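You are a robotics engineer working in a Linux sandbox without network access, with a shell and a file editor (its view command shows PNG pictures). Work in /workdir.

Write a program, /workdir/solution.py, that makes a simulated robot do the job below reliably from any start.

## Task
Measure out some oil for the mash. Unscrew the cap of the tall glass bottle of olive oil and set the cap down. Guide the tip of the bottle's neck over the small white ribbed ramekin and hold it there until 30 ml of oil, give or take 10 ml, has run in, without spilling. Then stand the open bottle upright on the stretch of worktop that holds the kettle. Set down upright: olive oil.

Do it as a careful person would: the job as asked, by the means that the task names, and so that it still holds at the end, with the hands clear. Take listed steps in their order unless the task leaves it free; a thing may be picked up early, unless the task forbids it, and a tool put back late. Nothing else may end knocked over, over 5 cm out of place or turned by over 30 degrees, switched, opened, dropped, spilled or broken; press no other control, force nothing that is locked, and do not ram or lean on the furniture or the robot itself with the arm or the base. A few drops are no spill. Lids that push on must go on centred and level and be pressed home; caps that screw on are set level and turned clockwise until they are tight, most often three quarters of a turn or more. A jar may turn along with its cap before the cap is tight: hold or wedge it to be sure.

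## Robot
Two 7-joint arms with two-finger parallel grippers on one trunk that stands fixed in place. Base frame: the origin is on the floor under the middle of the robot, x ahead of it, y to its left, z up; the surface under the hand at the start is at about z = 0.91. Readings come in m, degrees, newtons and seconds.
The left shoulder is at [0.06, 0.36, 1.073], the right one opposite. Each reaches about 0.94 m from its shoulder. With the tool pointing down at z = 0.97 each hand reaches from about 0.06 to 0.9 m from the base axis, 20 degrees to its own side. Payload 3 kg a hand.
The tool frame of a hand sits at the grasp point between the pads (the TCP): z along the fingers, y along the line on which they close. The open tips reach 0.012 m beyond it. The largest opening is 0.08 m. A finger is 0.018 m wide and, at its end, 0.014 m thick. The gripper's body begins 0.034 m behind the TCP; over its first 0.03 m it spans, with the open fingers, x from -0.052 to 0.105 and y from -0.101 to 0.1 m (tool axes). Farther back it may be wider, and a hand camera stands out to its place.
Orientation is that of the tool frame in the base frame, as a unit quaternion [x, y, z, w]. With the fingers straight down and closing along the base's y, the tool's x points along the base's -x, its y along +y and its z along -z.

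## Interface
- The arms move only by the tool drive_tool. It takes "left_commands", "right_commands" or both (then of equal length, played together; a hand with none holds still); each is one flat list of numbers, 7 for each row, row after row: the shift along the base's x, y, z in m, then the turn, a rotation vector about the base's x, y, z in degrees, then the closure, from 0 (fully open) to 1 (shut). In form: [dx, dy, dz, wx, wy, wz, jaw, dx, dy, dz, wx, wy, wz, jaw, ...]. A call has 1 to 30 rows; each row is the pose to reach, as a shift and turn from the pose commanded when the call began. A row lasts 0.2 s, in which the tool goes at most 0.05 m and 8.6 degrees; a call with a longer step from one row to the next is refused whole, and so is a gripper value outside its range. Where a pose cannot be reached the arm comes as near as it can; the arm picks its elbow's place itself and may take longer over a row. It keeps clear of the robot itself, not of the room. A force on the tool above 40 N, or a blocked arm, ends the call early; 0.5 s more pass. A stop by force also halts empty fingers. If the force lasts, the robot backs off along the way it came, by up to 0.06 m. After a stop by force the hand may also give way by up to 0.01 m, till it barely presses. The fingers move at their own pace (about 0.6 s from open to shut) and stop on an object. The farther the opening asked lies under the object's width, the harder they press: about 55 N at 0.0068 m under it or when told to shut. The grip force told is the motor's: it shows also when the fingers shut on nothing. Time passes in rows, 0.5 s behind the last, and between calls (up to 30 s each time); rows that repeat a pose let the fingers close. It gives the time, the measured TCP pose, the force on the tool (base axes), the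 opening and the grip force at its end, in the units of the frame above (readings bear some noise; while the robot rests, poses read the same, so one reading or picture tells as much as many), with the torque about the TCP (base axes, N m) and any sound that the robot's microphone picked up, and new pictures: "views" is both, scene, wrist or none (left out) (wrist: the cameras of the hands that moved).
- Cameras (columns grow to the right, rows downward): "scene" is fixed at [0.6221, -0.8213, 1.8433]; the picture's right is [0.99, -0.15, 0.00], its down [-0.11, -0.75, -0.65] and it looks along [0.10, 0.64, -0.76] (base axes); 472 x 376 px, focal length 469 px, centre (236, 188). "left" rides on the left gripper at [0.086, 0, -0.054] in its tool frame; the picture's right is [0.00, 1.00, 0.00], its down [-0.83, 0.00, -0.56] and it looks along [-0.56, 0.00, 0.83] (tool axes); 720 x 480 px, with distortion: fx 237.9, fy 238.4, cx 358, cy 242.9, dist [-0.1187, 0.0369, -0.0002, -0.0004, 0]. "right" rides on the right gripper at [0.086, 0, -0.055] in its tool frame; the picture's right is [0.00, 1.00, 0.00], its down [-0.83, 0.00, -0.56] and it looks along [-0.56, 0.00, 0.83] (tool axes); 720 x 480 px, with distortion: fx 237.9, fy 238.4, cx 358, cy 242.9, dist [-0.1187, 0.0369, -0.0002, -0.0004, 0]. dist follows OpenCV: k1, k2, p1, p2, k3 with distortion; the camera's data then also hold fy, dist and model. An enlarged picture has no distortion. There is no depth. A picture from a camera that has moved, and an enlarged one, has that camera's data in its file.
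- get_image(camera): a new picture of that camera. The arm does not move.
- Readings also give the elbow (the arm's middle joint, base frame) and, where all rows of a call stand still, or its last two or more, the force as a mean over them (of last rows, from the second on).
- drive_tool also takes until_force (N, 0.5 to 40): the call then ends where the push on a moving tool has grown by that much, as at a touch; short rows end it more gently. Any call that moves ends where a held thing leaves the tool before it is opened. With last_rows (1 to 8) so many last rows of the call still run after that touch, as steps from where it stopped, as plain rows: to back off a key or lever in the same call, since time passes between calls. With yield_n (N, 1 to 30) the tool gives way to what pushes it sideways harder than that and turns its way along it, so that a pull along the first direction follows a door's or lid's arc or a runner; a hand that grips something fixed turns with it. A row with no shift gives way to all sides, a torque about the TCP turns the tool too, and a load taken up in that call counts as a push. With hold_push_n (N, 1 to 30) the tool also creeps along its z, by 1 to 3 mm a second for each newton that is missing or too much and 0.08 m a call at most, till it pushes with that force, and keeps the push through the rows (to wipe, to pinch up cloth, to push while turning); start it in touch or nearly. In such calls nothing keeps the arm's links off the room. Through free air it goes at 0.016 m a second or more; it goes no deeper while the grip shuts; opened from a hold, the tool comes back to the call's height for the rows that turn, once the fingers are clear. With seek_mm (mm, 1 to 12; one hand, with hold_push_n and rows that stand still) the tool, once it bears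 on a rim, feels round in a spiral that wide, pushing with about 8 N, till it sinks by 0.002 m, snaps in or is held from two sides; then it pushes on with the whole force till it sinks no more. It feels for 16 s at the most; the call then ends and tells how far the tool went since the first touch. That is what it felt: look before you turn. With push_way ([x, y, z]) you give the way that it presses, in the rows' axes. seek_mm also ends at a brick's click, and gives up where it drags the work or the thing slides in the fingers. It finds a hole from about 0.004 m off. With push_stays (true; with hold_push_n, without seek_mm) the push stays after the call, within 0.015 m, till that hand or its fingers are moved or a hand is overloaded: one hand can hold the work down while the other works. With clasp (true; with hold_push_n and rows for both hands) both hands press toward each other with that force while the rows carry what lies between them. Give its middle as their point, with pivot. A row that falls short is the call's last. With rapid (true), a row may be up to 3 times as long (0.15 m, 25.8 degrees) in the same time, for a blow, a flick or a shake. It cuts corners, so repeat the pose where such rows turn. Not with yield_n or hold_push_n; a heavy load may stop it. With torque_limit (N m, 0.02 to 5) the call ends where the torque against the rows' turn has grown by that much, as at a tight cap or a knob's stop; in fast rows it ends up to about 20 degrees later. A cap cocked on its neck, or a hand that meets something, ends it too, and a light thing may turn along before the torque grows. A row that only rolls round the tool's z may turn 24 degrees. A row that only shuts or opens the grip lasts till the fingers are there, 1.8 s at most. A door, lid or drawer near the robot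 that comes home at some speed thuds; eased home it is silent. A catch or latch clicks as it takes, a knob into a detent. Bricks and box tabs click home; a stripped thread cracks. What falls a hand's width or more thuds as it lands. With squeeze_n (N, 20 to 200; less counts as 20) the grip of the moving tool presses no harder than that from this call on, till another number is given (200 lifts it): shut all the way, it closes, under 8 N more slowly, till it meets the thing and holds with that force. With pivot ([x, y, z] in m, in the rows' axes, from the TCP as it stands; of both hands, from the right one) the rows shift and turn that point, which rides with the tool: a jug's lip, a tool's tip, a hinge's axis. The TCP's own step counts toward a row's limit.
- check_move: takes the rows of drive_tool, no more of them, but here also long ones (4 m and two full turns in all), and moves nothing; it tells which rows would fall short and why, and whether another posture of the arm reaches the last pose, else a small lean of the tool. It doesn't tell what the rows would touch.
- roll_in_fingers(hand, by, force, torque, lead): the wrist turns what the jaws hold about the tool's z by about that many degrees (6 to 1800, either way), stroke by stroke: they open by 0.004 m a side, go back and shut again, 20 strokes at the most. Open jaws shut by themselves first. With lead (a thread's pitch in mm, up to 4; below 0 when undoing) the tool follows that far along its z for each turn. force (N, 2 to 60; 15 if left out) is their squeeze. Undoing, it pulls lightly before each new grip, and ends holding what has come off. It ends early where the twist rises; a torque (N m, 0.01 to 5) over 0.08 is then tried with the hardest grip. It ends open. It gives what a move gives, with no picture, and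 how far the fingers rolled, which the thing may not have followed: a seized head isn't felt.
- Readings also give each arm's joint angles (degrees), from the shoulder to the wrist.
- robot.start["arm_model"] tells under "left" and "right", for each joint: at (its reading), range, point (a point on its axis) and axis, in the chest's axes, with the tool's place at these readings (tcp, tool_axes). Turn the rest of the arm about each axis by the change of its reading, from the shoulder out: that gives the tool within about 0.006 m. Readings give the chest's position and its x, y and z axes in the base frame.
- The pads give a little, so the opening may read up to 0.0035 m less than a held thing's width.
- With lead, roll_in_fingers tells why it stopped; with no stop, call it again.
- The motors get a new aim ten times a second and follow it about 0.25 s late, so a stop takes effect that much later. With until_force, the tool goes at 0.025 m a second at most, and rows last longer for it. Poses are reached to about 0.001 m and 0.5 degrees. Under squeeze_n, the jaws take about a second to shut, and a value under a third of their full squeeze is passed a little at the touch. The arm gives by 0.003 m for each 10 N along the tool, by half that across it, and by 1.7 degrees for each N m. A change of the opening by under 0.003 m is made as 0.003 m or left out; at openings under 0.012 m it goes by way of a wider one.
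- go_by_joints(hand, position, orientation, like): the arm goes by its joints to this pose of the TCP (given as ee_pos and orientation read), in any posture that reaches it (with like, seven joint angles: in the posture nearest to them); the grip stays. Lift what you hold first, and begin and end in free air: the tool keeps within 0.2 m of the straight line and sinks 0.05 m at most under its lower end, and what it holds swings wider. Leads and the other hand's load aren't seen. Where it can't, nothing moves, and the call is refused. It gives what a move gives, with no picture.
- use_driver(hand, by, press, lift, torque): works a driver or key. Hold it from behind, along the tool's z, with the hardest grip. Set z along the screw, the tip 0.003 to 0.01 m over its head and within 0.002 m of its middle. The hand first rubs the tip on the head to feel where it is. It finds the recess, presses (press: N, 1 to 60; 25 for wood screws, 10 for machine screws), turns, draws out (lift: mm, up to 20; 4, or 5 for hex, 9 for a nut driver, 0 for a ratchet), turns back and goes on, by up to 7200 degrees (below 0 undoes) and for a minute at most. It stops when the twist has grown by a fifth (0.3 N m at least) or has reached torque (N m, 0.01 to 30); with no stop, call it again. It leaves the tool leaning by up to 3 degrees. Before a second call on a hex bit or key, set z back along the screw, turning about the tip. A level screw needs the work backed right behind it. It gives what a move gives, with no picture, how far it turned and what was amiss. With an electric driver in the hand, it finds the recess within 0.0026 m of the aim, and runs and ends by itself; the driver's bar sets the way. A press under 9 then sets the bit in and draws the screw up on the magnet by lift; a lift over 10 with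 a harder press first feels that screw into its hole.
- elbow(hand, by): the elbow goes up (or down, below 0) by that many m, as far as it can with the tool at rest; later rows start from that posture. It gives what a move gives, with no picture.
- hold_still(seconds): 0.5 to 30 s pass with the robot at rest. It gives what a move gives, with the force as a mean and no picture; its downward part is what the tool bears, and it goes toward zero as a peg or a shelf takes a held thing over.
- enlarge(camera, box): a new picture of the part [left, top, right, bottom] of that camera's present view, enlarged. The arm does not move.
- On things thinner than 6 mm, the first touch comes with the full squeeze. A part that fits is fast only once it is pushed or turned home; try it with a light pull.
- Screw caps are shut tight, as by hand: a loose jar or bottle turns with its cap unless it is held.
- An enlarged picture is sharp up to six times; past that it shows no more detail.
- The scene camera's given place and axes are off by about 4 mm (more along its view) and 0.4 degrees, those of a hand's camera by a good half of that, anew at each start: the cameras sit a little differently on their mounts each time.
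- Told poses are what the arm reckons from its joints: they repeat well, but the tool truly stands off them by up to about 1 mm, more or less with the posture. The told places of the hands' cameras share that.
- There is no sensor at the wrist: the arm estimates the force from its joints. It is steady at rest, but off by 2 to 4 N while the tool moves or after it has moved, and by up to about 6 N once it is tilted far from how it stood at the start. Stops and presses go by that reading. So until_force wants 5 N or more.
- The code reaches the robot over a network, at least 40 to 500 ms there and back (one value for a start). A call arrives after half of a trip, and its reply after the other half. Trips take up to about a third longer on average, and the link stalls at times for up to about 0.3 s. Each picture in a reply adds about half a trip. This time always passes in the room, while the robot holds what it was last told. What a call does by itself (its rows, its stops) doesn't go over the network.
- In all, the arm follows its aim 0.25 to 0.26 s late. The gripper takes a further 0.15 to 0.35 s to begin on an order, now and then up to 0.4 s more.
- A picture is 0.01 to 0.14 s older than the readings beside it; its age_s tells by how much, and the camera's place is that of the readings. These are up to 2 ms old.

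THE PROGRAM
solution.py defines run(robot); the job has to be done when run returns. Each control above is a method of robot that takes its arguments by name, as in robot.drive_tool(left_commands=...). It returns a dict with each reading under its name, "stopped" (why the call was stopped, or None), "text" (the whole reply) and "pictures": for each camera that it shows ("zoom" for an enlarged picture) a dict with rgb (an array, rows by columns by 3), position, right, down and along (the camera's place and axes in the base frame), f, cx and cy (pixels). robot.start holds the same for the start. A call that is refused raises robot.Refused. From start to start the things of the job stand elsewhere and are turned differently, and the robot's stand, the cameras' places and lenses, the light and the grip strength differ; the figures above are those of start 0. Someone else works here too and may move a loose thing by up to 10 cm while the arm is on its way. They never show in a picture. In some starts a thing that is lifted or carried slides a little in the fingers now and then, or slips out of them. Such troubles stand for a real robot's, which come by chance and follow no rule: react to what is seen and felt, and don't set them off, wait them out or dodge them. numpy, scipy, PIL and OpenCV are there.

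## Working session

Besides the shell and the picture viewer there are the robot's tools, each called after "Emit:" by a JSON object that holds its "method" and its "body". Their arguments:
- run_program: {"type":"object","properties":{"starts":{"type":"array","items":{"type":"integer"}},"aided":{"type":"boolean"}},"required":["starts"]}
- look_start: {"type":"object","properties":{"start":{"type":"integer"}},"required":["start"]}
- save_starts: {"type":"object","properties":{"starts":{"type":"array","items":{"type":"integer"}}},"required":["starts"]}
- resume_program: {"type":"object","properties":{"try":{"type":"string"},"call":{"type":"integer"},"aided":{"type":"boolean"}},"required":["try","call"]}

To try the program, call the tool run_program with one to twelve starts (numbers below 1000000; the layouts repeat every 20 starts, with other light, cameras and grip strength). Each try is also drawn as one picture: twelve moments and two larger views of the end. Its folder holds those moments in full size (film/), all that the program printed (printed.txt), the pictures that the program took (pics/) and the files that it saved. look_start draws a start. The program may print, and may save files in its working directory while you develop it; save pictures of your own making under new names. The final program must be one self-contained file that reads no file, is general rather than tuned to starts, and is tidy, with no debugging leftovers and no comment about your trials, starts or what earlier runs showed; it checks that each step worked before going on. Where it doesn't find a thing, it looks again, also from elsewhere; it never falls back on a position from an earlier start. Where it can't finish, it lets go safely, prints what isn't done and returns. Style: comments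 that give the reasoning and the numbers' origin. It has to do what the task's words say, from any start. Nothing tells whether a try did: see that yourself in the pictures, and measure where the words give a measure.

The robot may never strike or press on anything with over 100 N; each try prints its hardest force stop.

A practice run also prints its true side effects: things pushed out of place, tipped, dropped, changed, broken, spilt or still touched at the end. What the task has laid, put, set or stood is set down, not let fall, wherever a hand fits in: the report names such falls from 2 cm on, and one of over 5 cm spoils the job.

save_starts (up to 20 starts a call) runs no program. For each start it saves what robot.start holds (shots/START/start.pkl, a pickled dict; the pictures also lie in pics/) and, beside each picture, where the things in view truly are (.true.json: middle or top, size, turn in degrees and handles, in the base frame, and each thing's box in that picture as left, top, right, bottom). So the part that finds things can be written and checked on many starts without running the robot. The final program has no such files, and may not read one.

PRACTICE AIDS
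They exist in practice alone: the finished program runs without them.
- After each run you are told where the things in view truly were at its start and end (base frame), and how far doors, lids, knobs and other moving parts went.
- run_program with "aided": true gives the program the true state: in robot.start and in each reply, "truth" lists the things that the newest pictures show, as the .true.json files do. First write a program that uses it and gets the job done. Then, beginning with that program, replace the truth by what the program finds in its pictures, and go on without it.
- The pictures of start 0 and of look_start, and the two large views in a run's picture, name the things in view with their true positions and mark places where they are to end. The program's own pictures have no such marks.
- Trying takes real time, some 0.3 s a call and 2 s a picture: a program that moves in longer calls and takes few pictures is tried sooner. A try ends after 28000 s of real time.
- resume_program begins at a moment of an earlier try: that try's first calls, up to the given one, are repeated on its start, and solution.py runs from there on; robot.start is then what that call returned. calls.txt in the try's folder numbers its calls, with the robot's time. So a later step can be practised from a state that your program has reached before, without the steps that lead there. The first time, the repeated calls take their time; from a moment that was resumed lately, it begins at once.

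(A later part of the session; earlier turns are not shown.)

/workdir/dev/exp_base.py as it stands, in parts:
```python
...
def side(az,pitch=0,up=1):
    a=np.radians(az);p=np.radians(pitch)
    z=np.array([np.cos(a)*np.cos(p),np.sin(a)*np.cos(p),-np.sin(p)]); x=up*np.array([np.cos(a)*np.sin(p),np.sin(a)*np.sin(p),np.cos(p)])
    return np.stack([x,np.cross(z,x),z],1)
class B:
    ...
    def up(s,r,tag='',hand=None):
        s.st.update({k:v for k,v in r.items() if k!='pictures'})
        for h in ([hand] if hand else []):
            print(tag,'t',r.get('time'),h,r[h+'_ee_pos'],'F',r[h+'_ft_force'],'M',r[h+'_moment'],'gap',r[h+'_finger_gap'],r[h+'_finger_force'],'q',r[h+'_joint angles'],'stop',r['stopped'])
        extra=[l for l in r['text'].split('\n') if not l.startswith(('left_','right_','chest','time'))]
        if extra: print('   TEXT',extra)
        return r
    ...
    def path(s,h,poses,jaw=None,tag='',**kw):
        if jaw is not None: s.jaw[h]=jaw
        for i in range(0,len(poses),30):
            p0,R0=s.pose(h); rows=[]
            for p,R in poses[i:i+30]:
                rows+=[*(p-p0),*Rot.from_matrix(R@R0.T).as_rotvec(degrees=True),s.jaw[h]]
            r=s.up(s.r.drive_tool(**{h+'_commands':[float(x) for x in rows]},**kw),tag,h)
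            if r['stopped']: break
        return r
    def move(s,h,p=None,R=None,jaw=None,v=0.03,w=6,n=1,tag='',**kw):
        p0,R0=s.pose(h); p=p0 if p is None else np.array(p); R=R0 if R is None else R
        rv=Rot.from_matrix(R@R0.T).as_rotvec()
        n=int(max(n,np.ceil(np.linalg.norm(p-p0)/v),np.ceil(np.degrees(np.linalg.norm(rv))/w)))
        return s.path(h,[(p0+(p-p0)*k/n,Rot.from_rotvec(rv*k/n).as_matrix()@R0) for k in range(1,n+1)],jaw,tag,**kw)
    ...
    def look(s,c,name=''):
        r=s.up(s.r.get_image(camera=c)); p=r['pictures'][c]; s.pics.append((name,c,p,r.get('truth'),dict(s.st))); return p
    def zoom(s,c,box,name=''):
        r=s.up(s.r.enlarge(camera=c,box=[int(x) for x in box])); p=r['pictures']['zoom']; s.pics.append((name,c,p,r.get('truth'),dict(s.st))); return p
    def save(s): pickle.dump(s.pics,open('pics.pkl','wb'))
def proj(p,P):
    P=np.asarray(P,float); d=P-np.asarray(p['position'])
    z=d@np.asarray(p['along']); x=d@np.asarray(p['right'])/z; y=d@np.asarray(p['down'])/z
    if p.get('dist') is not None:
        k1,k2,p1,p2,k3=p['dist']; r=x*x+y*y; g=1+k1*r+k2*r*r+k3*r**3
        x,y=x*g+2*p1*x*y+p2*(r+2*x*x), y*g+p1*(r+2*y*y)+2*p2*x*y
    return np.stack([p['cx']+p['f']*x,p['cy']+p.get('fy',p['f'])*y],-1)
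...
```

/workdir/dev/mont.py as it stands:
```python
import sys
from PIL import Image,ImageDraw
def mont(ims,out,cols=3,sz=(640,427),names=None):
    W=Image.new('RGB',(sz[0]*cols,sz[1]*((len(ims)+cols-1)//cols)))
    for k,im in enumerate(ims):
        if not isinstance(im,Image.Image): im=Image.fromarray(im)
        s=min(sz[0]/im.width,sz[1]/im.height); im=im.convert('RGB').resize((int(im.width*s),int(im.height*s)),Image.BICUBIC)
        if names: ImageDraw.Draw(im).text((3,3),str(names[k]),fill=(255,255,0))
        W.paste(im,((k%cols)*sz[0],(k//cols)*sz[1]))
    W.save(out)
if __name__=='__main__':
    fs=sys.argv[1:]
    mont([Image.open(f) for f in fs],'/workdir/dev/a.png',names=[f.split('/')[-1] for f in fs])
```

Emit:
{"method": "resume_program", "body": {"try": "002_start5", "call": 20, "aided": true}}

```text
start 5: the program crashed; ended at 60 s after 7 calls; force stops 0; side effects: oil is still touched; oil/cap is still touched; picture: runs/003_start5/film.png
truly, at the start (base frame, m): olive oil bottle middle [0.642, -0.133, 1.054], turned -73.0 degrees; ramekin middle [0.765, 0.094, 0.933], turned -39.0 degrees; right kitchen unit worktop top [0.788, -0.099, 0.91], turned -90.0 degrees; lid middle [0.642, -0.133, 1.191], turned -73.0 degrees
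truly, at the end (base frame, m): olive oil bottle middle [0.641, -0.133, 1.054], turned -73.0 degrees; ramekin middle [0.765, 0.094, 0.933], turned -39.0 degrees; right kitchen unit worktop top [0.788, -0.099, 0.91], turned -90.0 degrees; lid middle [0.529, -0.31, 1.236], turned 22.0 degrees; tumbler middle [0.663, -0.3, 0.956], turned 180.0 degrees; kettle switch middle [0.801, -0.227, 0.948], turned to 0.0 degrees (shut 0.0, open 14.0); kitchen unit cupboard drawer middle [0.726, -0.096, 0.779], slid to 0.0 (shut 0.0, open 0.475); kettle middle [0.898, -0.203, 1.024], turned -90.0 degrees; kettle lid middle [0.899, -0.175, 1.125], turned to -0.0 degrees (shut 0.0, open 82.0); kettle base middle [0.898, -0.172, 0.921], turned -90.0 degrees; sponge middle [0.89, 0.09, 0.926]; dish soap middle [0.998, 0.09, 1.021], turned -90.0 degrees; lid middle [0.998, 0.09, 1.124], turned -90.0 degrees; microwave door middle [0.656, -0.644, 0.991], turned to 0.0 degrees (shut 0.0, open 100.0)
truly, parts that move: kettle lid turns from 0 (shut) to 82 (open) degrees: -0 at the start, -0 to -0 on the way, -0 at the end; kettle switch turns from 0 (shut) to 14 (open) degrees: 0 at the start, 0 to 0 on the way, 0 at the end; kitchen unit cupboard drawer slides from 0 (shut) to 475 (open) mm: 0 at the start, 0 to 0 on the way, 0 at the end; microwave door turns from 0 (shut) to 100 (open) degrees: 0 at the start, 0 to 0 on the way, 0 at the end
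 0.0317 48.1 q [-50.4, 87.2, 139.0, 102.6, -71.8, 136.1, -209.0] stop None
   TEXT ["right joints allow a turn about the tool's z of: [360.0, 0.0]"]
capover t 57.9 right [0.5302, -0.3106, 1.2373] F [0.5, 0.9, 0.0] M [-0.19, -0.12, 0.01] gap 0.0317 48.9 q [-33.3, 98.8, 153.5, 101.5, -85.5, 153.8, -208.7] stop None
   TEXT ['right hand out of reach, approached as far as the arm can: row 1 (row 1: joint 2, 7 at its end (1 is at the shoulder); short by 0.001 m and 3.0 degrees)', "right joints allow a turn about the tool's z of: [360.0, 0.0]"]
capdown t 58.9 right [0.5304, -0.3101, 1.2375] F [0.4, 0.8, -0.7] M [-0.16, -0.2, 0.06] gap 0.0317 48.8 q [-33.3, 98.7, 153.4, 101.5, -85.6, 153.6, -208.6] stop None
   TEXT ['right hand out of reach, approached as far as the arm can: row 1 (row 1: joint 2, 7 at its end (1 is at the shoulder); short by 0.02 m and 6.0 degrees)', "right joints allow a turn about the tool's z of: [360.0, 0.0]"]
capdown t 59.8 right [0.5293, -0.3095, 1.2375] F [0.3, 0.8, -0.6] M [-0.14, -0.22, 0.09] gap 0.0317 49.1 q [-33.2, 98.7, 153.4, 101.6, -85.4, 153.6, -208.4] stop None
   TEXT ['right hand out of reach, approached as far as the arm can: row 1 (row 1: joint 2, 7 at its end (1 is at the shoulder); short by 0.004 m and 1.0 degrees)', "right joints allow a turn about the tool's z of: [360.0, 0.0]"]
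Traceback (most recent call last):
  File "solution.py", line 70, in run
    b.move('right',[0.53,-0.31,0.915],DOWN,v=0.004,tag='capdown',until_force=5)
    ~~~~~~^^^^^^^^^^^^^^^^^^^^^^^^^^^^^^^^^^^^^^^^^^^^^^^^^^^^^^^^^^^^^^^^^^^^^
  File "solution.py", line 32, in move
    return s.path(h,[(p0+(p-p0)*k/n,Rot.from_rotvec(rv*k/n).as_matrix()@R0) for k in range(1,n+1)],jaw,tag,**kw)
           ~~~~~~^^^^^^^^^^^^^^^^^^^^^^^^^^^^^^^^^^^^^^^^^^^^^^^^^^^^^^^^^^^^^^^^^^^^^^^^^^^^^^^^^^^^^^^^^^^^^^^
  File "solution.py", line 25, in path
    r=s.up(s.r.drive_tool(**{h+'_commands':[float(x) for x in rows]},**kw),tag,h)
           ~~~~~~~~~~~~~~^^^^^^^^^^^^^^^^^^^^^^^^^^^^^^^^^^^^^^^^^^^^^^^^^
Refused: row 1 steps farther than a row can; nothing moved
```

```bash
cd /workdir; sed -i 's/side(-90,90,-1),tag=.capover./side(90,90,-1),tag="capover"/' dev/e2.py; cat dev/exp_base.py dev/e2.py > solution.py
```

```text
(no output)
```

Emit:
{"method": "resume_program", "body": {"try": "002_start5", "call": 20, "aided": true}}

```text
start 5: the program ran to its end; ended at 144 s after 68 calls; force stops 1, the hardest at 40 N; side effects: oil tipped; oil is still touched; oil/cap is still touched; picture: runs/004_start5/film.png
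truly, at the start (base frame, m): olive oil bottle middle [0.642, -0.133, 1.054], turned -73.0 degrees; ramekin middle [0.765, 0.094, 0.933], turned -39.0 degrees; right kitchen unit worktop top [0.788, -0.099, 0.91], turned -90.0 degrees; lid middle [0.642, -0.133, 1.191], turned -73.0 degrees
truly, at the end (base frame, m): olive oil bottle middle [0.611, 0.092, 1.04], turned -89.0 degrees; ramekin middle [0.765, 0.094, 0.933], turned -39.0 degrees; right kitchen unit worktop top [0.788, -0.099, 0.91], turned -90.0 degrees; lid middle [0.761, -0.014, 1.187], turned -172.0 degrees; kettle lid middle [0.899, -0.175, 1.125], turned to -0.0 degrees (shut 0.0, open 82.0); lid middle [0.998, 0.09, 1.124], turned -90.0 degrees; sponge middle [0.89, 0.09, 0.926]; kettle middle [0.898, -0.203, 1.024], turned -90.0 degrees; kettle switch middle [0.801, -0.227, 0.948], turned to 0.0 degrees (shut 0.0, open 14.0); dish soap middle [0.998, 0.09, 1.021], turned -90.0 degrees; kitchen unit cupboard drawer middle [0.726, -0.096, 0.779], slid to 0.0 (shut 0.0, open 0.475); kettle base middle [0.898, -0.172, 0.921], turned -90.0 degrees; tumbler middle [0.663, -0.3, 0.956], turned 180.0 degrees
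truly, parts that move: kettle switch turns from 0 (shut) to 14 (open) degrees: 0 at the start, 0 to 0 on the way, 0 at the end; kitchen unit cupboard drawer slides from 0 (shut) to 475 (open) mm: 0 at the start, 0 to 0 on the way, 0 at the end; kettle lid turns from 0 (shut) to 82 (open) degrees: -0 at the start, -0 to -0 on the way, -0 at the end; microwave door turns from 0 (shut) to 100 (open) degrees: 0 at the start, 0 to 0 on the way, 0 at the end
t hand out of reach, approached as far as the arm can: row 2 (row 2: joint 7 at its end (1 is at the shoulder); short by 0.005 m and 5.0 degrees)', "left joints allow a turn about the tool's z of: [320.0, 0.0]", 'stops so far: 1, the hardest at 40 N']
still t 135.7 left [0.5783, 0.1, 1.0203] F [1.3, -1.6, -0.6] M [-0.1, -0.64, -0.35] gap 0.0616 49.4 q [-30.4, 22.1, 39.4, 126.9, 90.3, 75.2, 118.6] stop None
   TEXT ['stops so far: 1, the hardest at 40 N']
   TEXT ['3.86 times; it has an f, cx and cy of its own']
[{'name': 'olive oil bottle', 'centre': [0.582, 0.091, 1.02], 'size': [0.062, 0.062, 0.288], 'yaw': -87.0, 'tilt': 84, 'foot_top_z': [0.974, 1.066]}, {'name': 'ramekin', 'centre': [0.765, 0.094, 0.933], 'size': [0.09, 0.088, 0.046], 'yaw': -39.0, 'tilt': 0, 'foot_top_z': [0.91, 0.956]}]
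th80 t 137.1 left [0.5869, 0.1019, 1.0289] F [0.3, -0.2, -6.0] M [-0.54, -0.51, -0.41] gap 0.0616 49.4 q [-30.0, 22.2, 38.9, 124.3, 87.2, 75.4, 118.1] stop None
   TEXT ["left joints allow a turn about the tool's z of: [320.0, 0.0]", 'stops so far: 1, the hardest at 40 N']
still t 138.8 left [0.587, 0.1021, 1.029] F [0.6, -0.6, -5.4] M [-0.5, -0.37, -0.42] gap 0.0616 48.8 q [-30.0, 22.2, 38.9, 124.3, 87.2, 75.4, 118.0] stop None
   TEXT ['stops so far: 1, the hardest at 40 N']
   TEXT ['3.86 times; it has an f, cx and cy of its own']
[{'name': 'olive oil bottle', 'centre': [0.59, 0.093, 1.029], 'size': [0.062, 0.062, 0.288], 'yaw': -89.0, 'tilt': 81, 'foot_top_z': [0.974, 1.083]}, {'name': 'ramekin', 'centre': [0.765, 0.094, 0.933], 'size': [0.09, 0.088, 0.046], 'yaw': -39.0, 'tilt': 0, 'foot_top_z': [0.91, 0.956]}]
th60 t 141.3 left [0.6083, 0.1023, 1.0389] F [0.1, -0.3, -4.7] M [-0.4, -0.51, -0.37] gap 0.0616 49.1 q [-30.9, 24.4, 40.5, 120.3, 85.0, 73.7, 100.6] stop None
   TEXT ["left joints allow a turn about the tool's z of: [310.0, -10.0]", 'stops so far: 1, the hardest at 40 N']
still t 143.0 left [0.6082, 0.1019, 1.039] F [0.4, -0.3, -4.5] M [-0.29, -0.49, -0.39] gap 0.0616 49.0 q [-30.8, 24.4, 40.5, 120.3, 85.0, 73.7, 100.6] stop None
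   TEXT ['stops so far: 1, the hardest at 40 N']
   TEXT ['3.86 times; it has an f, cx and cy of its own']
[{'name': 'olive oil bottle', 'centre': [0.611, 0.092, 1.04], 'size': [0.062, 0.062, 0.288], 'yaw': -89.0, 'tilt': 60, 'foot_top_z': [0.941, 1.139]}, {'name': 'ramekin', 'centre': [0.765, 0.094, 0.933], 'size': [0.09, 0.088, 0.046], 'yaw': -39.0, 'tilt': 0, 'foot_top_z': [0.91, 0.956]}]
   TEXT ['taken']
   TEXT ['taken']
```

```bash
cd /workdir; grep -v '^\[{' runs/004_start5/printed.txt | grep -v "TEXT \['\(stops\|3.86\|taken\)" | grep -v 'TEXT \["[a-z]* joints allow' | cut -c1-230 | head -70
```

```text
capup t 52.0 right [0.6409, -0.134, 1.2422] F [-1.1, 1.2, -1.6] M [-0.18, -0.17, -0.08] gap 0.0317 39.7 q [1.6, 13.7, 23.5, 76.7, -5.1, 90.2, -155.2] stop None
capover t 55.5 right [0.5303, -0.3098, 1.2393] F [-0.8, -0.2, -0.7] M [0.06, -0.05, 0.06] gap 0.0317 48.7 q [-9.5, -16.0, 13.4, 110.8, 3.4, 84.8, -87.4] stop None
capover t 58.6 right [0.53, -0.3105, 1.2009] F [-0.2, 0.1, -0.7] M [-0.06, -0.07, 0.1] gap 0.0317 48.8 q [-21.2, -17.6, 23.6, 116.7, 6.8, 79.7, 0.1] stop None
capdown t 61.1 right [0.5296, -0.3092, 0.9451] F [-0.6, 0.7, 0.1] M [-0.07, -0.16, 0.13] gap 0.0317 48.4 q [-19.7, -2.0, 25.9, 141.6, 1.3, 39.9, 5.6] stop None
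capdown t 63.3 right [0.5301, -0.3105, 0.9225] F [-1.3, 0.8, 0.4] M [-0.06, -0.26, 0.25] gap 0.0317 49.2 q [-19.7, 1.1, 25.7, 142.2, -0.8, 36.6, 6.6] stop stopped in row 8 (right hand): the force on the tool passed its limit at 40
open t 64.6 right [0.5301, -0.3104, 0.9225] F [-1.7, 0.5, 0.4] M [-0.06, -0.26, 0.26] gap 0.0554 0.0 q [-19.7, 1.1, 25.7, 142.3, -0.8, 36.5, 6.6] stop None
up t 67.5 right [0.5304, -0.3109, 1.2498] F [0.6, -0.8, -1.3] M [0.14, -0.03, 0.01] gap 0.0554 0.0 q [-17.6, -16.3, 20.0, 108.8, 5.3, 86.8, 1.2] stop None
still t 70.2 left [0.6396, -0.1245, 1.03] F [1.4, -1.1, 0.0] M [-0.36, -0.06, -0.47] gap 0.0616 48.9 q [-17.7, 52.5, 65.1, 100.1, 109.0, 26.7, 16.3] stop None
lift t 73.0 left [0.6397, -0.1244, 1.0501] F [0.6, -1.5, -4.5] M [-0.32, -0.07, -0.35] gap 0.0616 49.3 q [-18.3, 50.4, 66.3, 100.2, 109.1, 25.6, 18.4] stop None
still t 75.7 left [0.6397, -0.1244, 1.05] F [0.6, -1.5, -4.4] M [-0.31, -0.06, -0.35] gap 0.0616 49.0 q [-18.3, 50.4, 66.3, 100.2, 109.1, 25.6, 18.4] stop None
carry t 77.5 left [0.5798, -0.0498, 1.0502] F [1.0, -1.6, -4.6] M [-0.25, -0.21, -0.36] gap 0.0616 49.2 q [-34.5, 42.4, 68.9, 116.8, 84.9, 43.4, 37.0] stop None
carry t 79.8 left [0.5996, 0.0991, 1.0513] F [1.3, -4.8, 2.0] M [-0.53, -0.26, -0.38] gap 0.0616 48.8 q [-53.4, 37.2, 67.8, 122.5, 73.8, 59.3, 43.0] stop None
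tilt t 83.8 left [0.6075, 0.1025, 1.0369] F [0.0, -1.4, -5.3] M [-0.4, -0.37, -0.37] gap 0.0616 49.0 q [-48.5, 35.6, 61.7, 120.6, 74.3, 61.8, 102.2] stop None
watch [0.765  0.0239 1.1253]
watch t 87.6 right [0.7188, -0.0412, 1.2459] F [0.4, 1.1, -0.4] M [-0.12, 0.0, 0.08] gap 0.0796 0.2 q [14.2, 47.7, 29.6, 24.7, -12.2, 102.5, -42.4] stop None
   TEXT ['right hand out of reach, approached as far as the arm can: row 13 (row 13: the arm is stretched; short by 0.004 m and 1.0 degrees)', "right joints allow a turn about the tool's z of: [160.0, -170.0]", 'stops so far: 1, t
watch t 88.9 right [0.7382, -0.0114, 1.1886] F [-0.3, -0.1, -0.5] M [-0.07, -0.28, -0.05] gap 0.0796 0.1 q [16.1, 52.0, 27.2, 25.9, -10.2, 96.8, -50.3] stop None
   TEXT ['right hand out of reach, approached as far as the arm can: row 3 (row 3: the arm is stretched; short by 0.019 m and 2.0 degrees)', "right joints allow a turn about the tool's z of: [170.0, -160.0]", 'stops so far: 1, the
th70 t 91.1 left [0.5947, 0.102, 1.0297] F [-0.2, -0.2, -3.7] M [-0.3, -0.24, -0.24] gap 0.0616 48.7 q [-49.4, 34.3, 61.9, 123.5, 77.2, 62.0, 110.0] stop None
still t 92.8 left [0.5953, 0.1015, 1.0302] F [-0.1, -0.5, -3.4] M [-0.24, -0.32, -0.13] gap 0.0616 49.0 q [-49.3, 34.3, 61.9, 123.4, 77.2, 61.9, 110.1] stop None
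th80 t 95.4 left [0.5877, 0.1033, 1.0291] F [0.0, -1.6, -5.2] M [-0.18, -0.34, -0.21] gap 0.0616 48.9 q [-42.4, 27.4, 52.9, 124.4, 82.1, 68.8, 118.5] stop None
still t 97.1 left [0.5877, 0.1032, 1.0291] F [0.1, -1.6, -5.3] M [-0.19, -0.34, -0.21] gap 0.0616 49.0 q [-42.4, 27.4, 52.9, 124.4, 82.2, 68.8, 118.5] stop None
th84 t 99.3 left [0.5849, 0.1011, 1.0302] F [0.0, -0.7, -4.8] M [-0.42, -0.45, -0.16] gap 0.0616 48.6 q [-25.1, 20.4, 33.6, 124.7, 88.8, 77.4, 118.9] stop None
   TEXT ['left hand out of reach, approached as far as the arm can: row 2 (row 2: joint 7 at its end (1 is at the shoulder); short by 0.001 m and 3.0 degrees)', "left joints allow a turn about the tool's z of: [320.0, 0.0]", 'stop
still t 101.0 left [0.585, 0.1012, 1.0302] F [0.1, -0.7, -4.9] M [-0.43, -0.45, -0.16] gap 0.0616 49.2 q [-25.1, 20.4, 33.6, 124.7, 88.8, 77.4, 118.9] stop None
th86 t 102.5 left [0.5842, 0.101, 1.0284] F [0.3, -0.9, -4.6] M [-0.26, -0.46, -0.3] gap 0.0616 49.2 q [-22.3, 19.8, 30.6, 125.1, 90.1, 78.1, 118.8] stop None
   TEXT ['left hand out of reach, approached as far as the arm can: row 2 (row 2: joint 7 at its end (1 is at the shoulder); short by 0.002 m and 4.0 degrees)', "left joints allow a turn about the tool's z of: [320.0, 0.0]", 'stop
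still t 104.2 left [0.5843, 0.101, 1.0282] F [0.0, -1.0, -4.7] M [-0.22, -0.49, -0.3] gap 0.0616 49.2 q [-22.3, 19.8, 30.6, 125.1, 90.1, 78.1, 118.8] stop None
th88 t 105.6 left [0.5831, 0.1014, 1.0261] F [0.5, -0.3, -5.1] M [-0.29, -0.46, -0.33] gap 0.0616 48.2 q [-22.4, 20.1, 30.6, 125.3, 90.2, 78.4, 118.6] stop None
   TEXT ['left hand out of reach, approached as far as the arm can: row 2 (row 2: joint 7 at its end (1 is at the shoulder); short by 0.003 m and 4.0 degrees)', "left joints allow a turn about the tool's z of: [320.0, 0.0]", 'stop
still t 107.3 left [0.5828, 0.1008, 1.0271] F [0.7, -0.4, -4.7] M [-0.27, -0.44, -0.38] gap 0.0616 49.0 q [-22.4, 19.9, 30.6, 125.3, 90.3, 78.4, 118.7] stop None
th90 t 108.7 left [0.5819, 0.1011, 1.027] F [1.0, -1.1, -5.5] M [-0.26, -0.33, -0.25] gap 0.0616 48.8 q [-28.4, 21.0, 37.2, 125.8, 89.4, 76.1, 118.8] stop None
   TEXT ['left hand out of reach, approached as far as the arm can: row 2 (row 2: joint 7 at its end (1 is at the shoulder); short by 0.003 m and 5.0 degrees)', "left joints allow a turn about the tool's z of: [320.0, 0.0]", 'stop
still t 110.5 left [0.5821, 0.1012, 1.0272] F [1.2, -1.1, -5.3] M [-0.23, -0.37, -0.3] gap 0.0616 49.0 q [-28.4, 21.0, 37.2, 125.8, 89.4, 76.0, 118.8] stop None
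th92 t 111.9 left [0.5813, 0.1016, 1.026] F [1.8, -1.4, -5.1] M [-0.34, -0.38, -0.14] gap 0.0616 49.2 q [-28.5, 21.2, 37.2, 126.0, 89.5, 76.3, 118.5] stop None
   TEXT ['left hand out of reach, approached as far as the arm can: row 2 (row 2: joint 7 at its end (1 is at the shoulder); short by 0.004 m and 5.0 degrees)', "left joints allow a turn about the tool's z of: [320.0, 0.0]", 'stop
still t 113.6 left [0.5812, 0.1015, 1.026] F [1.8, -1.3, -5.1] M [-0.34, -0.39, -0.13] gap 0.0616 48.7 q [-28.5, 21.2, 37.2, 126.0, 89.5, 76.3, 118.5] stop None
th94 t 115.0 left [0.5806, 0.1005, 1.0246] F [1.2, -2.2, -3.8] M [-0.15, -0.25, -0.25] gap 0.0616 49.4 q [-28.4, 21.4, 37.2, 126.0, 89.6, 76.3, 118.7] stop None
   TEXT ['left hand out of reach, approached as far as the arm can: row 2 (row 2: joint 7 at its end (1 is at the shoulder); short by 0.004 m and 6.0 degrees)', "left joints allow a turn about the tool's z of: [320.0, 0.0]", 'stop
still t 116.7 left [0.5807, 0.1006, 1.0247] F [1.2, -2.1, -3.9] M [-0.15, -0.27, -0.25] gap 0.0616 49.1 q [-28.4, 21.3, 37.2, 126.0, 89.6, 76.3, 118.7] stop None
th96 t 118.2 left [0.5807, 0.1008, 1.0238] F [0.8, -2.1, -3.4] M [-0.15, -0.36, -0.25] gap 0.0616 49.6 q [-28.4, 21.5, 37.1, 126.0, 89.6, 76.3, 119.0] stop None
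   TEXT ['left hand out of reach, approached as far as the arm can: row 2 (row 2: joint 7 at its end (1 is at the shoulder); short by 0.004 m and 5.0 degrees)', "left joints allow a turn about the tool's z of: [320.0, 0.0]", 'stop
still t 119.9 left [0.5808, 0.1008, 1.0239] F [0.8, -2.1, -3.4] M [-0.16, -0.35, -0.24] gap 0.0616 49.1 q [-28.4, 21.5, 37.1, 126.0, 89.6, 76.3, 119.0] stop None
th98 t 121.3 left [0.5799, 0.1014, 1.023] F [0.5, -0.8, -3.8] M [-0.23, -0.24, -0.21] gap 0.0616 49.1 q [-28.5, 21.4, 37.2, 126.4, 90.3, 76.4, 118.5] stop None
   TEXT ['left hand out of reach, approached as far as the arm can: row 2 (row 2: joint 7 at its end (1 is at the shoulder); short by 0.004 m and 6.0 degrees)', "left joints allow a turn about the tool's z of: [320.0, 0.0]", 'stop
still t 123.0 left [0.5798, 0.1013, 1.023] F [0.5, -0.8, -3.8] M [-0.22, -0.23, -0.21] gap 0.0616 48.5 q [-28.5, 21.4, 37.2, 126.4, 90.3, 76.4, 118.5] stop None
th100 t 124.5 left [0.5793, 0.0999, 1.0217] F [0.1, -0.2, -3.9] M [-0.14, -0.28, -0.12] gap 0.0616 48.9 q [-28.4, 21.6, 37.2, 126.5, 90.4, 76.3, 118.7] stop None
   TEXT ['left hand out of reach, approached as far as the arm can: row 2 (row 2: joint 7 at its end (1 is at the shoulder); short by 0.004 m and 5.0 degrees)', "left joints allow a turn about the tool's z of: [320.0, 0.0]", 'stop
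still t 126.2 left [0.5794, 0.1, 1.0218] F [0.1, -0.2, -3.9] M [-0.14, -0.28, -0.12] gap 0.0616 48.6 q [-28.4, 21.6, 37.2, 126.5, 90.4, 76.3, 118.7] stop None
th100 t 127.7 left [0.5785, 0.1009, 1.0211] F [0.2, -0.1, -3.1] M [-0.23, -0.58, -0.29] gap 0.0616 49.2 q [-30.5, 22.1, 39.4, 126.7, 89.8, 75.5, 118.6] stop None
   TEXT ['left hand out of reach, approached as far as the arm can: row 2 (row 2: joint 7 at its end (1 is at the shoulder); short by 0.005 m and 5.0 degrees)', "left joints allow a turn about the tool's z of: [320.0, 0.0]", 'stop
still t 129.3 left [0.5785, 0.1007, 1.0211] F [0.2, -0.1, -3.1] M [-0.24, -0.58, -0.29] gap 0.0616 49.2 q [-30.5, 22.1, 39.4, 126.7, 89.8, 75.5, 118.6] stop None
th100 t 130.8 left [0.5782, 0.1001, 1.0207] F [0.4, -1.0, -3.9] M [-0.35, -0.46, -0.47] gap 0.0616 49.1 q [-30.4, 22.2, 39.4, 126.6, 89.9, 75.5, 118.9] stop None
   TEXT ['left hand out of reach, approached as far as the arm can: row 2 (row 2: joint 7 at its end (1 is at the shoulder); short by 0.005 m and 5.0 degrees)', "left joints allow a turn about the tool's z of: [320.0, 0.0]", 'stop
still t 132.5 left [0.5783, 0.1001, 1.0207] F [0.3, -1.0, -3.9] M [-0.35, -0.45, -0.46] gap 0.0616 49.0 q [-30.4, 22.2, 39.4, 126.7, 89.9, 75.5, 118.9] stop None
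th100 t 133.9 left [0.5782, 0.1001, 1.0204] F [1.5, -1.4, -0.6] M [-0.07, -0.65, -0.39] gap 0.0616 48.6 q [-30.4, 22.1, 39.4, 126.9, 90.3, 75.2, 118.5] stop None
   TEXT ['left hand out of reach, approached as far as the arm can: row 2 (row 2: joint 7 at its end (1 is at the shoulder); short by 0.005 m and 5.0 degrees)', "left joints allow a turn about the tool's z of: [320.0, 0.0]", 'stop
still t 135.7 left [0.5783, 0.1, 1.0203] F [1.3, -1.6, -0.6] M [-0.1, -0.64, -0.35] gap 0.0616 49.4 q [-30.4, 22.1, 39.4, 126.9, 90.3, 75.2, 118.6] stop None
th80 t 137.1 left [0.5869, 0.1019, 1.0289] F [0.3, -0.2, -6.0] M [-0.54, -0.51, -0.41] gap 0.0616 49.4 q [-30.0, 22.2, 38.9, 124.3, 87.2, 75.4, 118.1] stop None
still t 138.8 left [0.587, 0.1021, 1.029] F [0.6, -0.6, -5.4] M [-0.5, -0.37, -0.42] gap 0.0616 48.8 q [-30.0, 22.2, 38.9, 124.3, 87.2, 75.4, 118.0] stop None
th60 t 141.3 left [0.6083, 0.1023, 1.0389] F [0.1, -0.3, -4.7] M [-0.4, -0.51, -0.37] gap 0.0616 49.1 q [-30.9, 24.4, 40.5, 120.3, 85.0, 73.7, 100.6] stop None
still t 143.0 left [0.6082, 0.1019, 1.039] F [0.4, -0.3, -4.5] M [-0.29, -0.49, -0.39] gap 0.0616 49.0 q [-30.8, 24.4, 40.5, 120.3, 85.0, 73.7, 100.6] stop None
```

View /workdir/runs/004_start5/film.png

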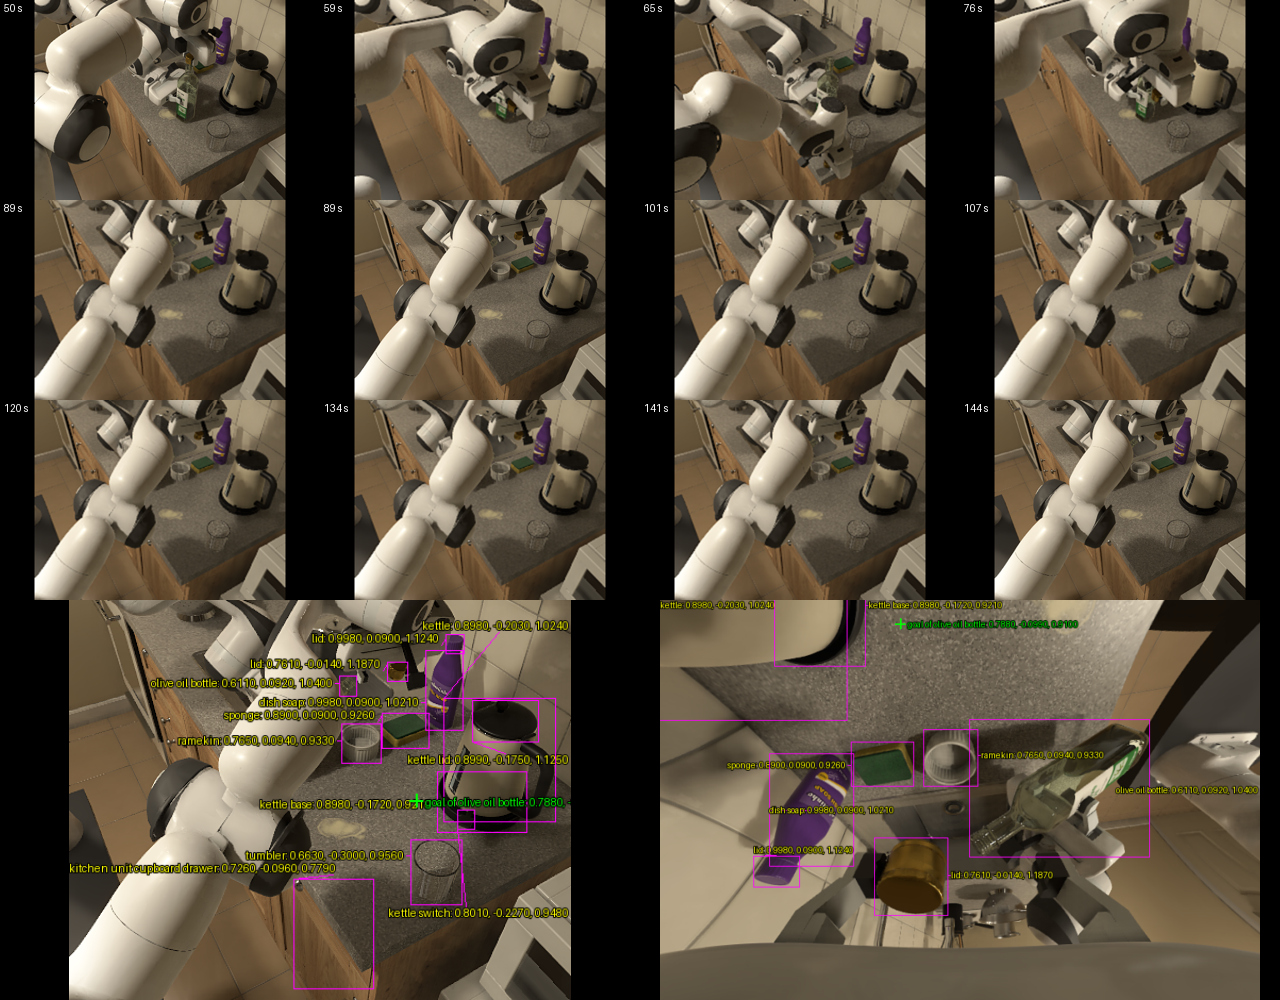

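```bash
cd /workdir/runs/004_start5/pics; ls *.png | tr '\n' ' '; python3 /workdir/dev/mont.py $(ls *_right.png | head -3) $(ls *_zoom.png | sed -n '2p;12p') $(ls *_left.png | tail -1)
```

```text
026_scene.png 028_right.png 049_right.png 050_scene.png 053_zoom.png 057_zoom.png 061_zoom.png 064_zoom.png 068_zoom.png 071_zoom.png 075_zoom.png 078_zoom.png 082_zoom.png 085_zoom.png 089_zoom.png 092_zoom.png 095_zoom.png 099_zoom.png 102_zoom.png 106_zoom.png 107_scene.png 108_left.png 
```

View /workdir/dev/a.png

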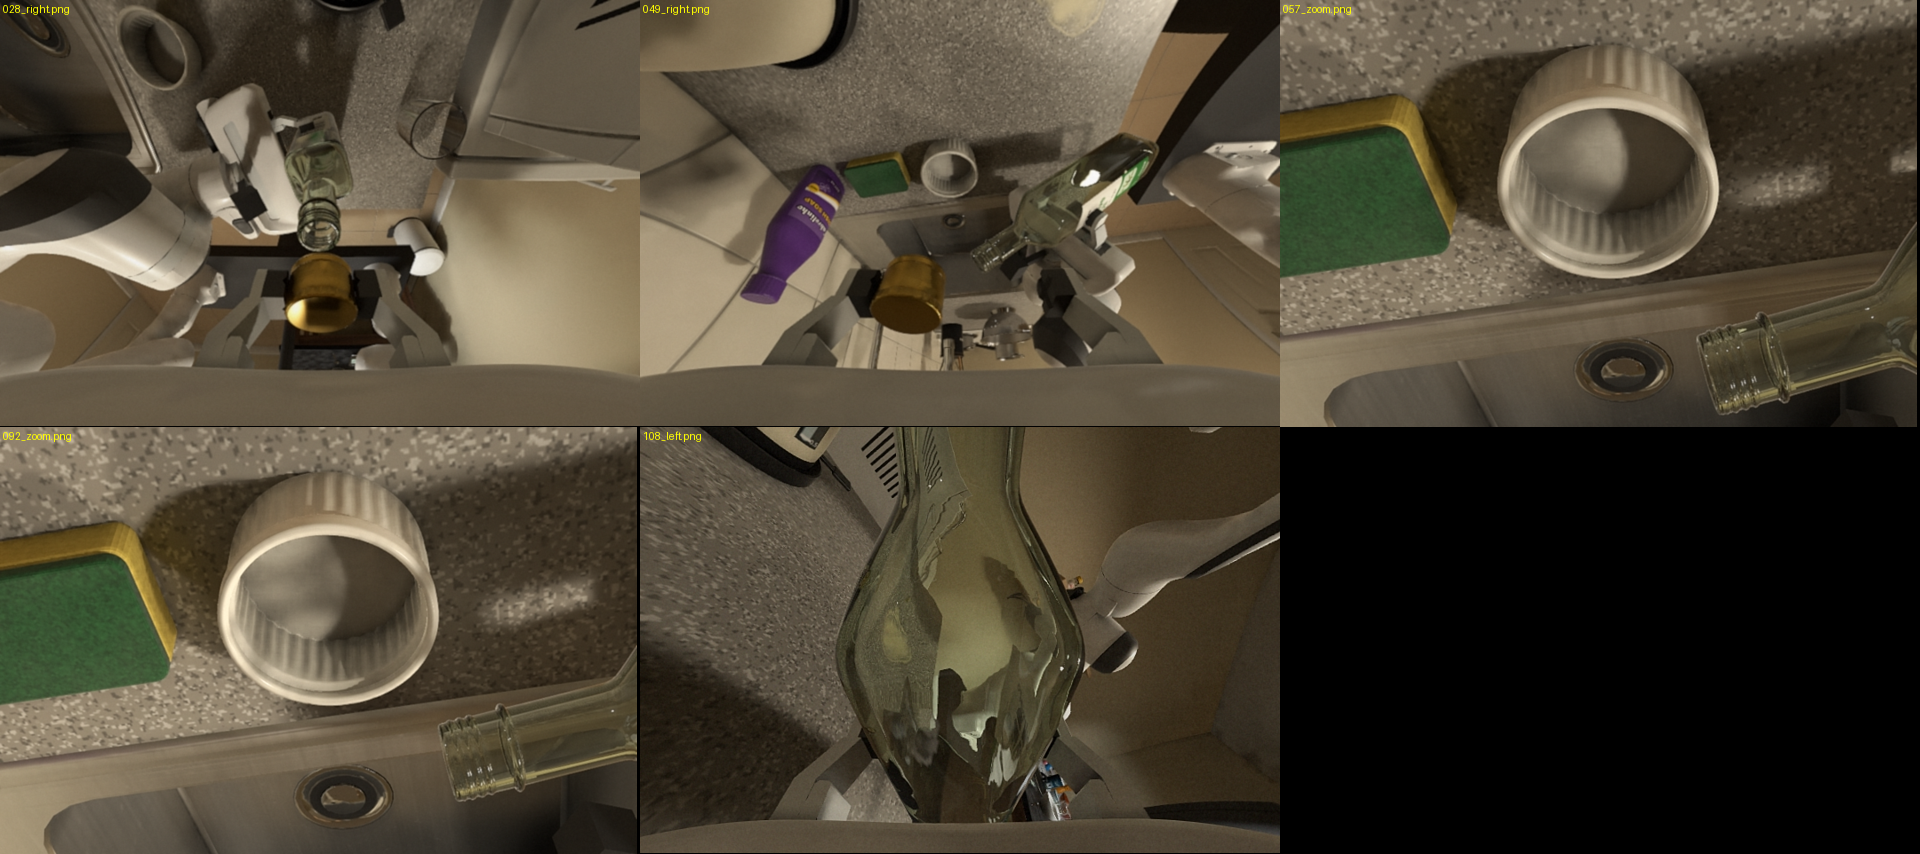

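```bash
cd /workdir
python3 - <<'E'
s=open('/workdir/dev/exp_base.py').read()
s=s.replace("""if not l.startswith(('left_','right_','chest','time'))]""","""if not l.startswith(('left_','right_','chest','time','taken','stops so','left joints allow','right joints allow')) and 'times; it has' not in l]""")
s=s.replace("if r['stopped']: break","if r['stopped'] or 'out of reach' in r['text']: break")
open('/workdir/dev/exp_base.py','w').write(s)
E
cat > dev/e2.py <<'E'
def lookat(target,az,el,dist,ang=10):
    R=side(az,el+ang,-1)
    a=np.radians(az);e=np.radians(el)
    cam=np.array(target)-dist*np.array([np.cos(a)*np.cos(e),np.sin(a)*np.cos(e),-np.sin(e)])
    return cam-R@np.array([0.086,0,-0.054]),R
def run(robot):
    b=B(robot)
    DOWN=side(0,90,-1)
    ram=np.array([0.765,0.094,0.956])
    try:
        p,R=b.pose('right')
        b.move('right',p+[0,0,0.04],tag='capup',squeeze_n=20)
        b.move('right',[0.53,-0.31,1.24],side(90,90,-1),tag="capover",w=8)
        b.move('right',[0.53,-0.31,1.20],DOWN,tag='capover',w=8)
        b.move('right',[0.53,-0.31,0.935],DOWN,tag='capdown')
        b.move('right',[0.53,-0.31,0.918],DOWN,v=0.001,tag='capdown',until_force=5)
        b.look('right','capdown')
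        b.move('right',jaw=0.3,tag='open')
        b.look('right','capopen')
        b.move('right',[0.53,-0.31,0.97],DOWN,jaw=0.3,tag='up')
        b.look('right','capup')
        b.move('right',[0.53,-0.31,1.25],DOWN,jaw=0.3,tag='up')
        p,R=b.pose('left')
        b.move('left',p+[0,0,0.02],v=0.01,tag='lift')
        az=-95; d=side(az)[:,2]; m=np.array([0.168,0,0.008])
        def pose(th):
            R=side(az,th); t=np.radians(th)
            mouth=ram-0.012*d; mouth[2]=max(0.995,0.93+0.288*np.cos(t)+0.031*np.sin(t))
            return mouth-R@m,R
        b.move('left',[0.60,0.10,1.06],side(az),tag='carry',v=0.02)
        b.move('left',[0.62,0.20,1.08],side(az,20),tag='carry',v=0.02)
        b.move('left',*pose(60),tag='tilt',w=4)
        p,R=lookat(ram,50,50,0.3,15)
        print('watch',p)
        b.move('right',p+[0,0,0.08],R,jaw=0,tag='watch')
        b.move('right',p,R,tag='watch')
        pic=b.look('right','watch'); u,v=proj(pic,ram+[0,0,0.01]); box=[u-75,v-50,u+75,v+50]
        b.look('scene')
        for th in [70,80,84,86,88,90,91,92,93,94,95,96,97,98,99,100,100,100,100,80,60]:
            b.move('left',*pose(th),tag=f'th{th}',w=3)
            b.up(robot.hold_still(seconds=1))
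            z=b.zoom('right',box,f'th{th}')
        b.look('scene'); b.look('left')
    finally:
        b.save()
E
cat dev/exp_base.py dev/e2.py > solution.py
```

```text
(no output)
```

Emit:
{"method": "resume_program", "body": {"try": "002_start5", "call": 20, "aided": true}}

```text
start 5: the program ran to its end; ended at 156 s after 84 calls; force stops 0; side effects: none; picture: runs/005_start5/film.png
truly, at the start (base frame, m): olive oil bottle middle [0.642, -0.133, 1.054], turned -73.0 degrees; ramekin middle [0.765, 0.094, 0.933], turned -39.0 degrees; right kitchen unit worktop top [0.788, -0.099, 0.91], turned -90.0 degrees; lid middle [0.642, -0.133, 1.191], turned -73.0 degrees
truly, at the end (base frame, m): olive oil bottle middle [0.638, -0.107, 1.054], turned -65.0 degrees; ramekin middle [0.765, 0.094, 0.933], turned -39.0 degrees; right kitchen unit worktop top [0.788, -0.099, 0.91], turned -90.0 degrees; sponge middle [0.89, 0.09, 0.926]; lid middle [0.616, 0.002, 0.92], turned 22.0 degrees; dish soap middle [0.998, 0.09, 1.021], turned -90.0 degrees; kettle lid middle [0.899, -0.175, 1.125], turned to -0.0 degrees (shut 0.0, open 82.0); tap lever middle [1.028, 0.39, 0.982], turned to -0.0 degrees (shut 0.0, open 40.0); lid middle [0.998, 0.09, 1.124], turned -90.0 degrees; tap spout middle [0.95, 0.45, 1.182], turned to 0.0 degrees (shut 0.0, open 60.0); kettle middle [0.898, -0.203, 1.024], turned -90.0 degrees; kettle switch middle [0.801, -0.227, 0.948], turned to 0.0 degrees (shut 0.0, open 14.0); kettle base middle [0.898, -0.172, 0.921], turned -90.0 degrees; tumbler middle [0.663, -0.3, 0.956], turned 180.0 degrees; kitchen unit cupboard drawer middle [0.726, -0.096, 0.779], slid to 0.0 (shut 0.0, open 0.475)
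truly, parts that move: kettle switch turns from 0 (shut) to 14 (open) degrees: 0 at the start, 0 to 0 on the way, 0 at the end; kitchen unit cupboard drawer slides from 0 (shut) to 475 (open) mm: 0 at the start, 0 to 0 on the way, 0 at the end; kettle lid turns from 0 (shut) to 82 (open) degrees: -0 at the start, -0 to -0 on the way, -0 at the end; microwave door turns from 0 (shut) to 100 (open) degrees: 0 at the start, 0 to 0 on the way, 0 at the end; tap lever turns from 0 (shut) to 40 (open) degrees: -0 at the start, -0 to -0 on the way, -0 at the end; tap spout turns from 0 (shut) to 60 (open) degrees: 0 at the start, 0 to 0 on the way, 0 at the end
 stop None
th90 t 106.0 left [0.7812, 0.2735, 1.0032] F [0.3, 0.9, 0.8] M [-0.06, -0.13, -0.08] gap 0.0 37.9 q [-9.9, 38.1, 23.5, 76.1, -15.5, 69.0, 99.6] stop None
   TEXT ['heard: thud']
th91 t 109.0 left [0.7807, 0.2732, 1.0056] F [0.0, 0.2, 1.0] M [0.02, -0.16, 0.02] gap 0.0 37.5 q [-9.6, 37.8, 23.2, 76.3, -15.7, 69.0, 100.2] stop None
th92 t 112.0 left [0.7808, 0.2731, 1.0091] F [1.7, -0.5, 0.1] M [-0.07, 0.18, 0.03] gap 0.0 37.6 q [-8.7, 37.7, 22.6, 75.6, -16.9, 70.0, 100.6] stop None
th93 t 115.0 left [0.7806, 0.2732, 1.0116] F [1.2, -0.7, 1.3] M [0.08, 0.12, 0.04] gap 0.0 37.8 q [-8.6, 37.4, 22.5, 75.7, -17.2, 70.1, 100.8] stop None
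th94 t 118.0 left [0.7803, 0.2726, 1.0139] F [-0.2, -0.4, 1.6] M [0.08, -0.02, -0.11] gap 0.0 38.2 q [-7.7, 37.4, 22.0, 75.2, -18.4, 70.9, 101.1] stop None
th95 t 120.9 left [0.7809, 0.2716, 1.0179] F [0.8, 0.3, 0.8] M [-0.27, 0.04, -0.05] gap 0.0 37.4 q [-7.3, 37.3, 21.8, 74.8, -18.7, 71.3, 101.7] stop None
th96 t 123.9 left [0.7808, 0.2725, 1.0209] F [0.1, -0.6, 1.5] M [0.08, -0.08, 0.0] gap 0.0 37.9 q [-6.5, 37.2, 21.2, 74.2, -19.9, 72.2, 102.2] stop None
th97 t 126.8 left [0.7805, 0.2711, 1.0229] F [-1.0, 0.6, 2.2] M [0.13, -0.12, 0.17] gap 0.0 37.8 q [-5.9, 37.4, 20.9, 73.4, -20.3, 73.2, 102.5] stop None
th98 t 129.8 left [0.7808, 0.2708, 1.0266] F [-0.2, 0.3, 0.5] M [0.01, -0.07, -0.04] gap 0.0 37.9 q [-5.4, 36.9, 20.5, 73.9, -21.3, 72.9, 102.8] stop None
th99 t 132.7 left [0.7802, 0.2698, 1.0289] F [-0.5, 0.8, 1.0] M [0.0, -0.08, -0.13] gap 0.0 38.1 q [-4.8, 36.9, 20.3, 73.4, -21.7, 73.7, 103.5] stop None
th100 t 135.7 left [0.7801, 0.2697, 1.0322] F [0.3, 0.3, 0.3] M [0.03, 0.08, -0.07] gap 0.0 37.5 q [-4.3, 36.8, 19.9, 72.9, -22.6, 74.4, 103.4] stop None
th100 t 138.7 left [0.78, 0.2694, 1.0324] F [0.2, -0.1, 0.7] M [0.07, -0.03, -0.15] gap 0.0 37.5 q [-4.2, 36.9, 19.8, 72.8, -22.5, 74.6, 103.8] stop None
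th100 t 141.7 left [0.7809, 0.2693, 1.0321] F [-0.1, -0.7, 0.8] M [0.14, -0.09, -0.15] gap 0.0 38.2 q [-4.1, 37.1, 19.8, 72.4, -22.5, 74.7, 103.8] stop None
th100 t 144.7 left [0.7799, 0.2699, 1.0323] F [0.9, -1.0, 1.0] M [0.12, 0.07, -0.08] gap 0.0 38.0 q [-4.2, 36.8, 19.9, 72.9, -22.5, 74.4, 103.4] stop None
th80 t 148.9 left [0.7812, 0.2719, 0.9892] F [0.4, -0.8, 0.6] M [0.12, -0.1, 0.02] gap 0.0 38.1 q [-14.2, 39.2, 26.0, 78.0, -6.7, 65.6, 94.4] stop None
th60 t 153.1 left [0.7784, 0.2553, 1.024] F [0.3, -0.3, 1.0] M [-0.18, -0.11, -0.16] gap 0.0 37.4 q [-23.9, 41.1, 36.0, 76.8, 7.8, 68.1, 86.9] stop None
```

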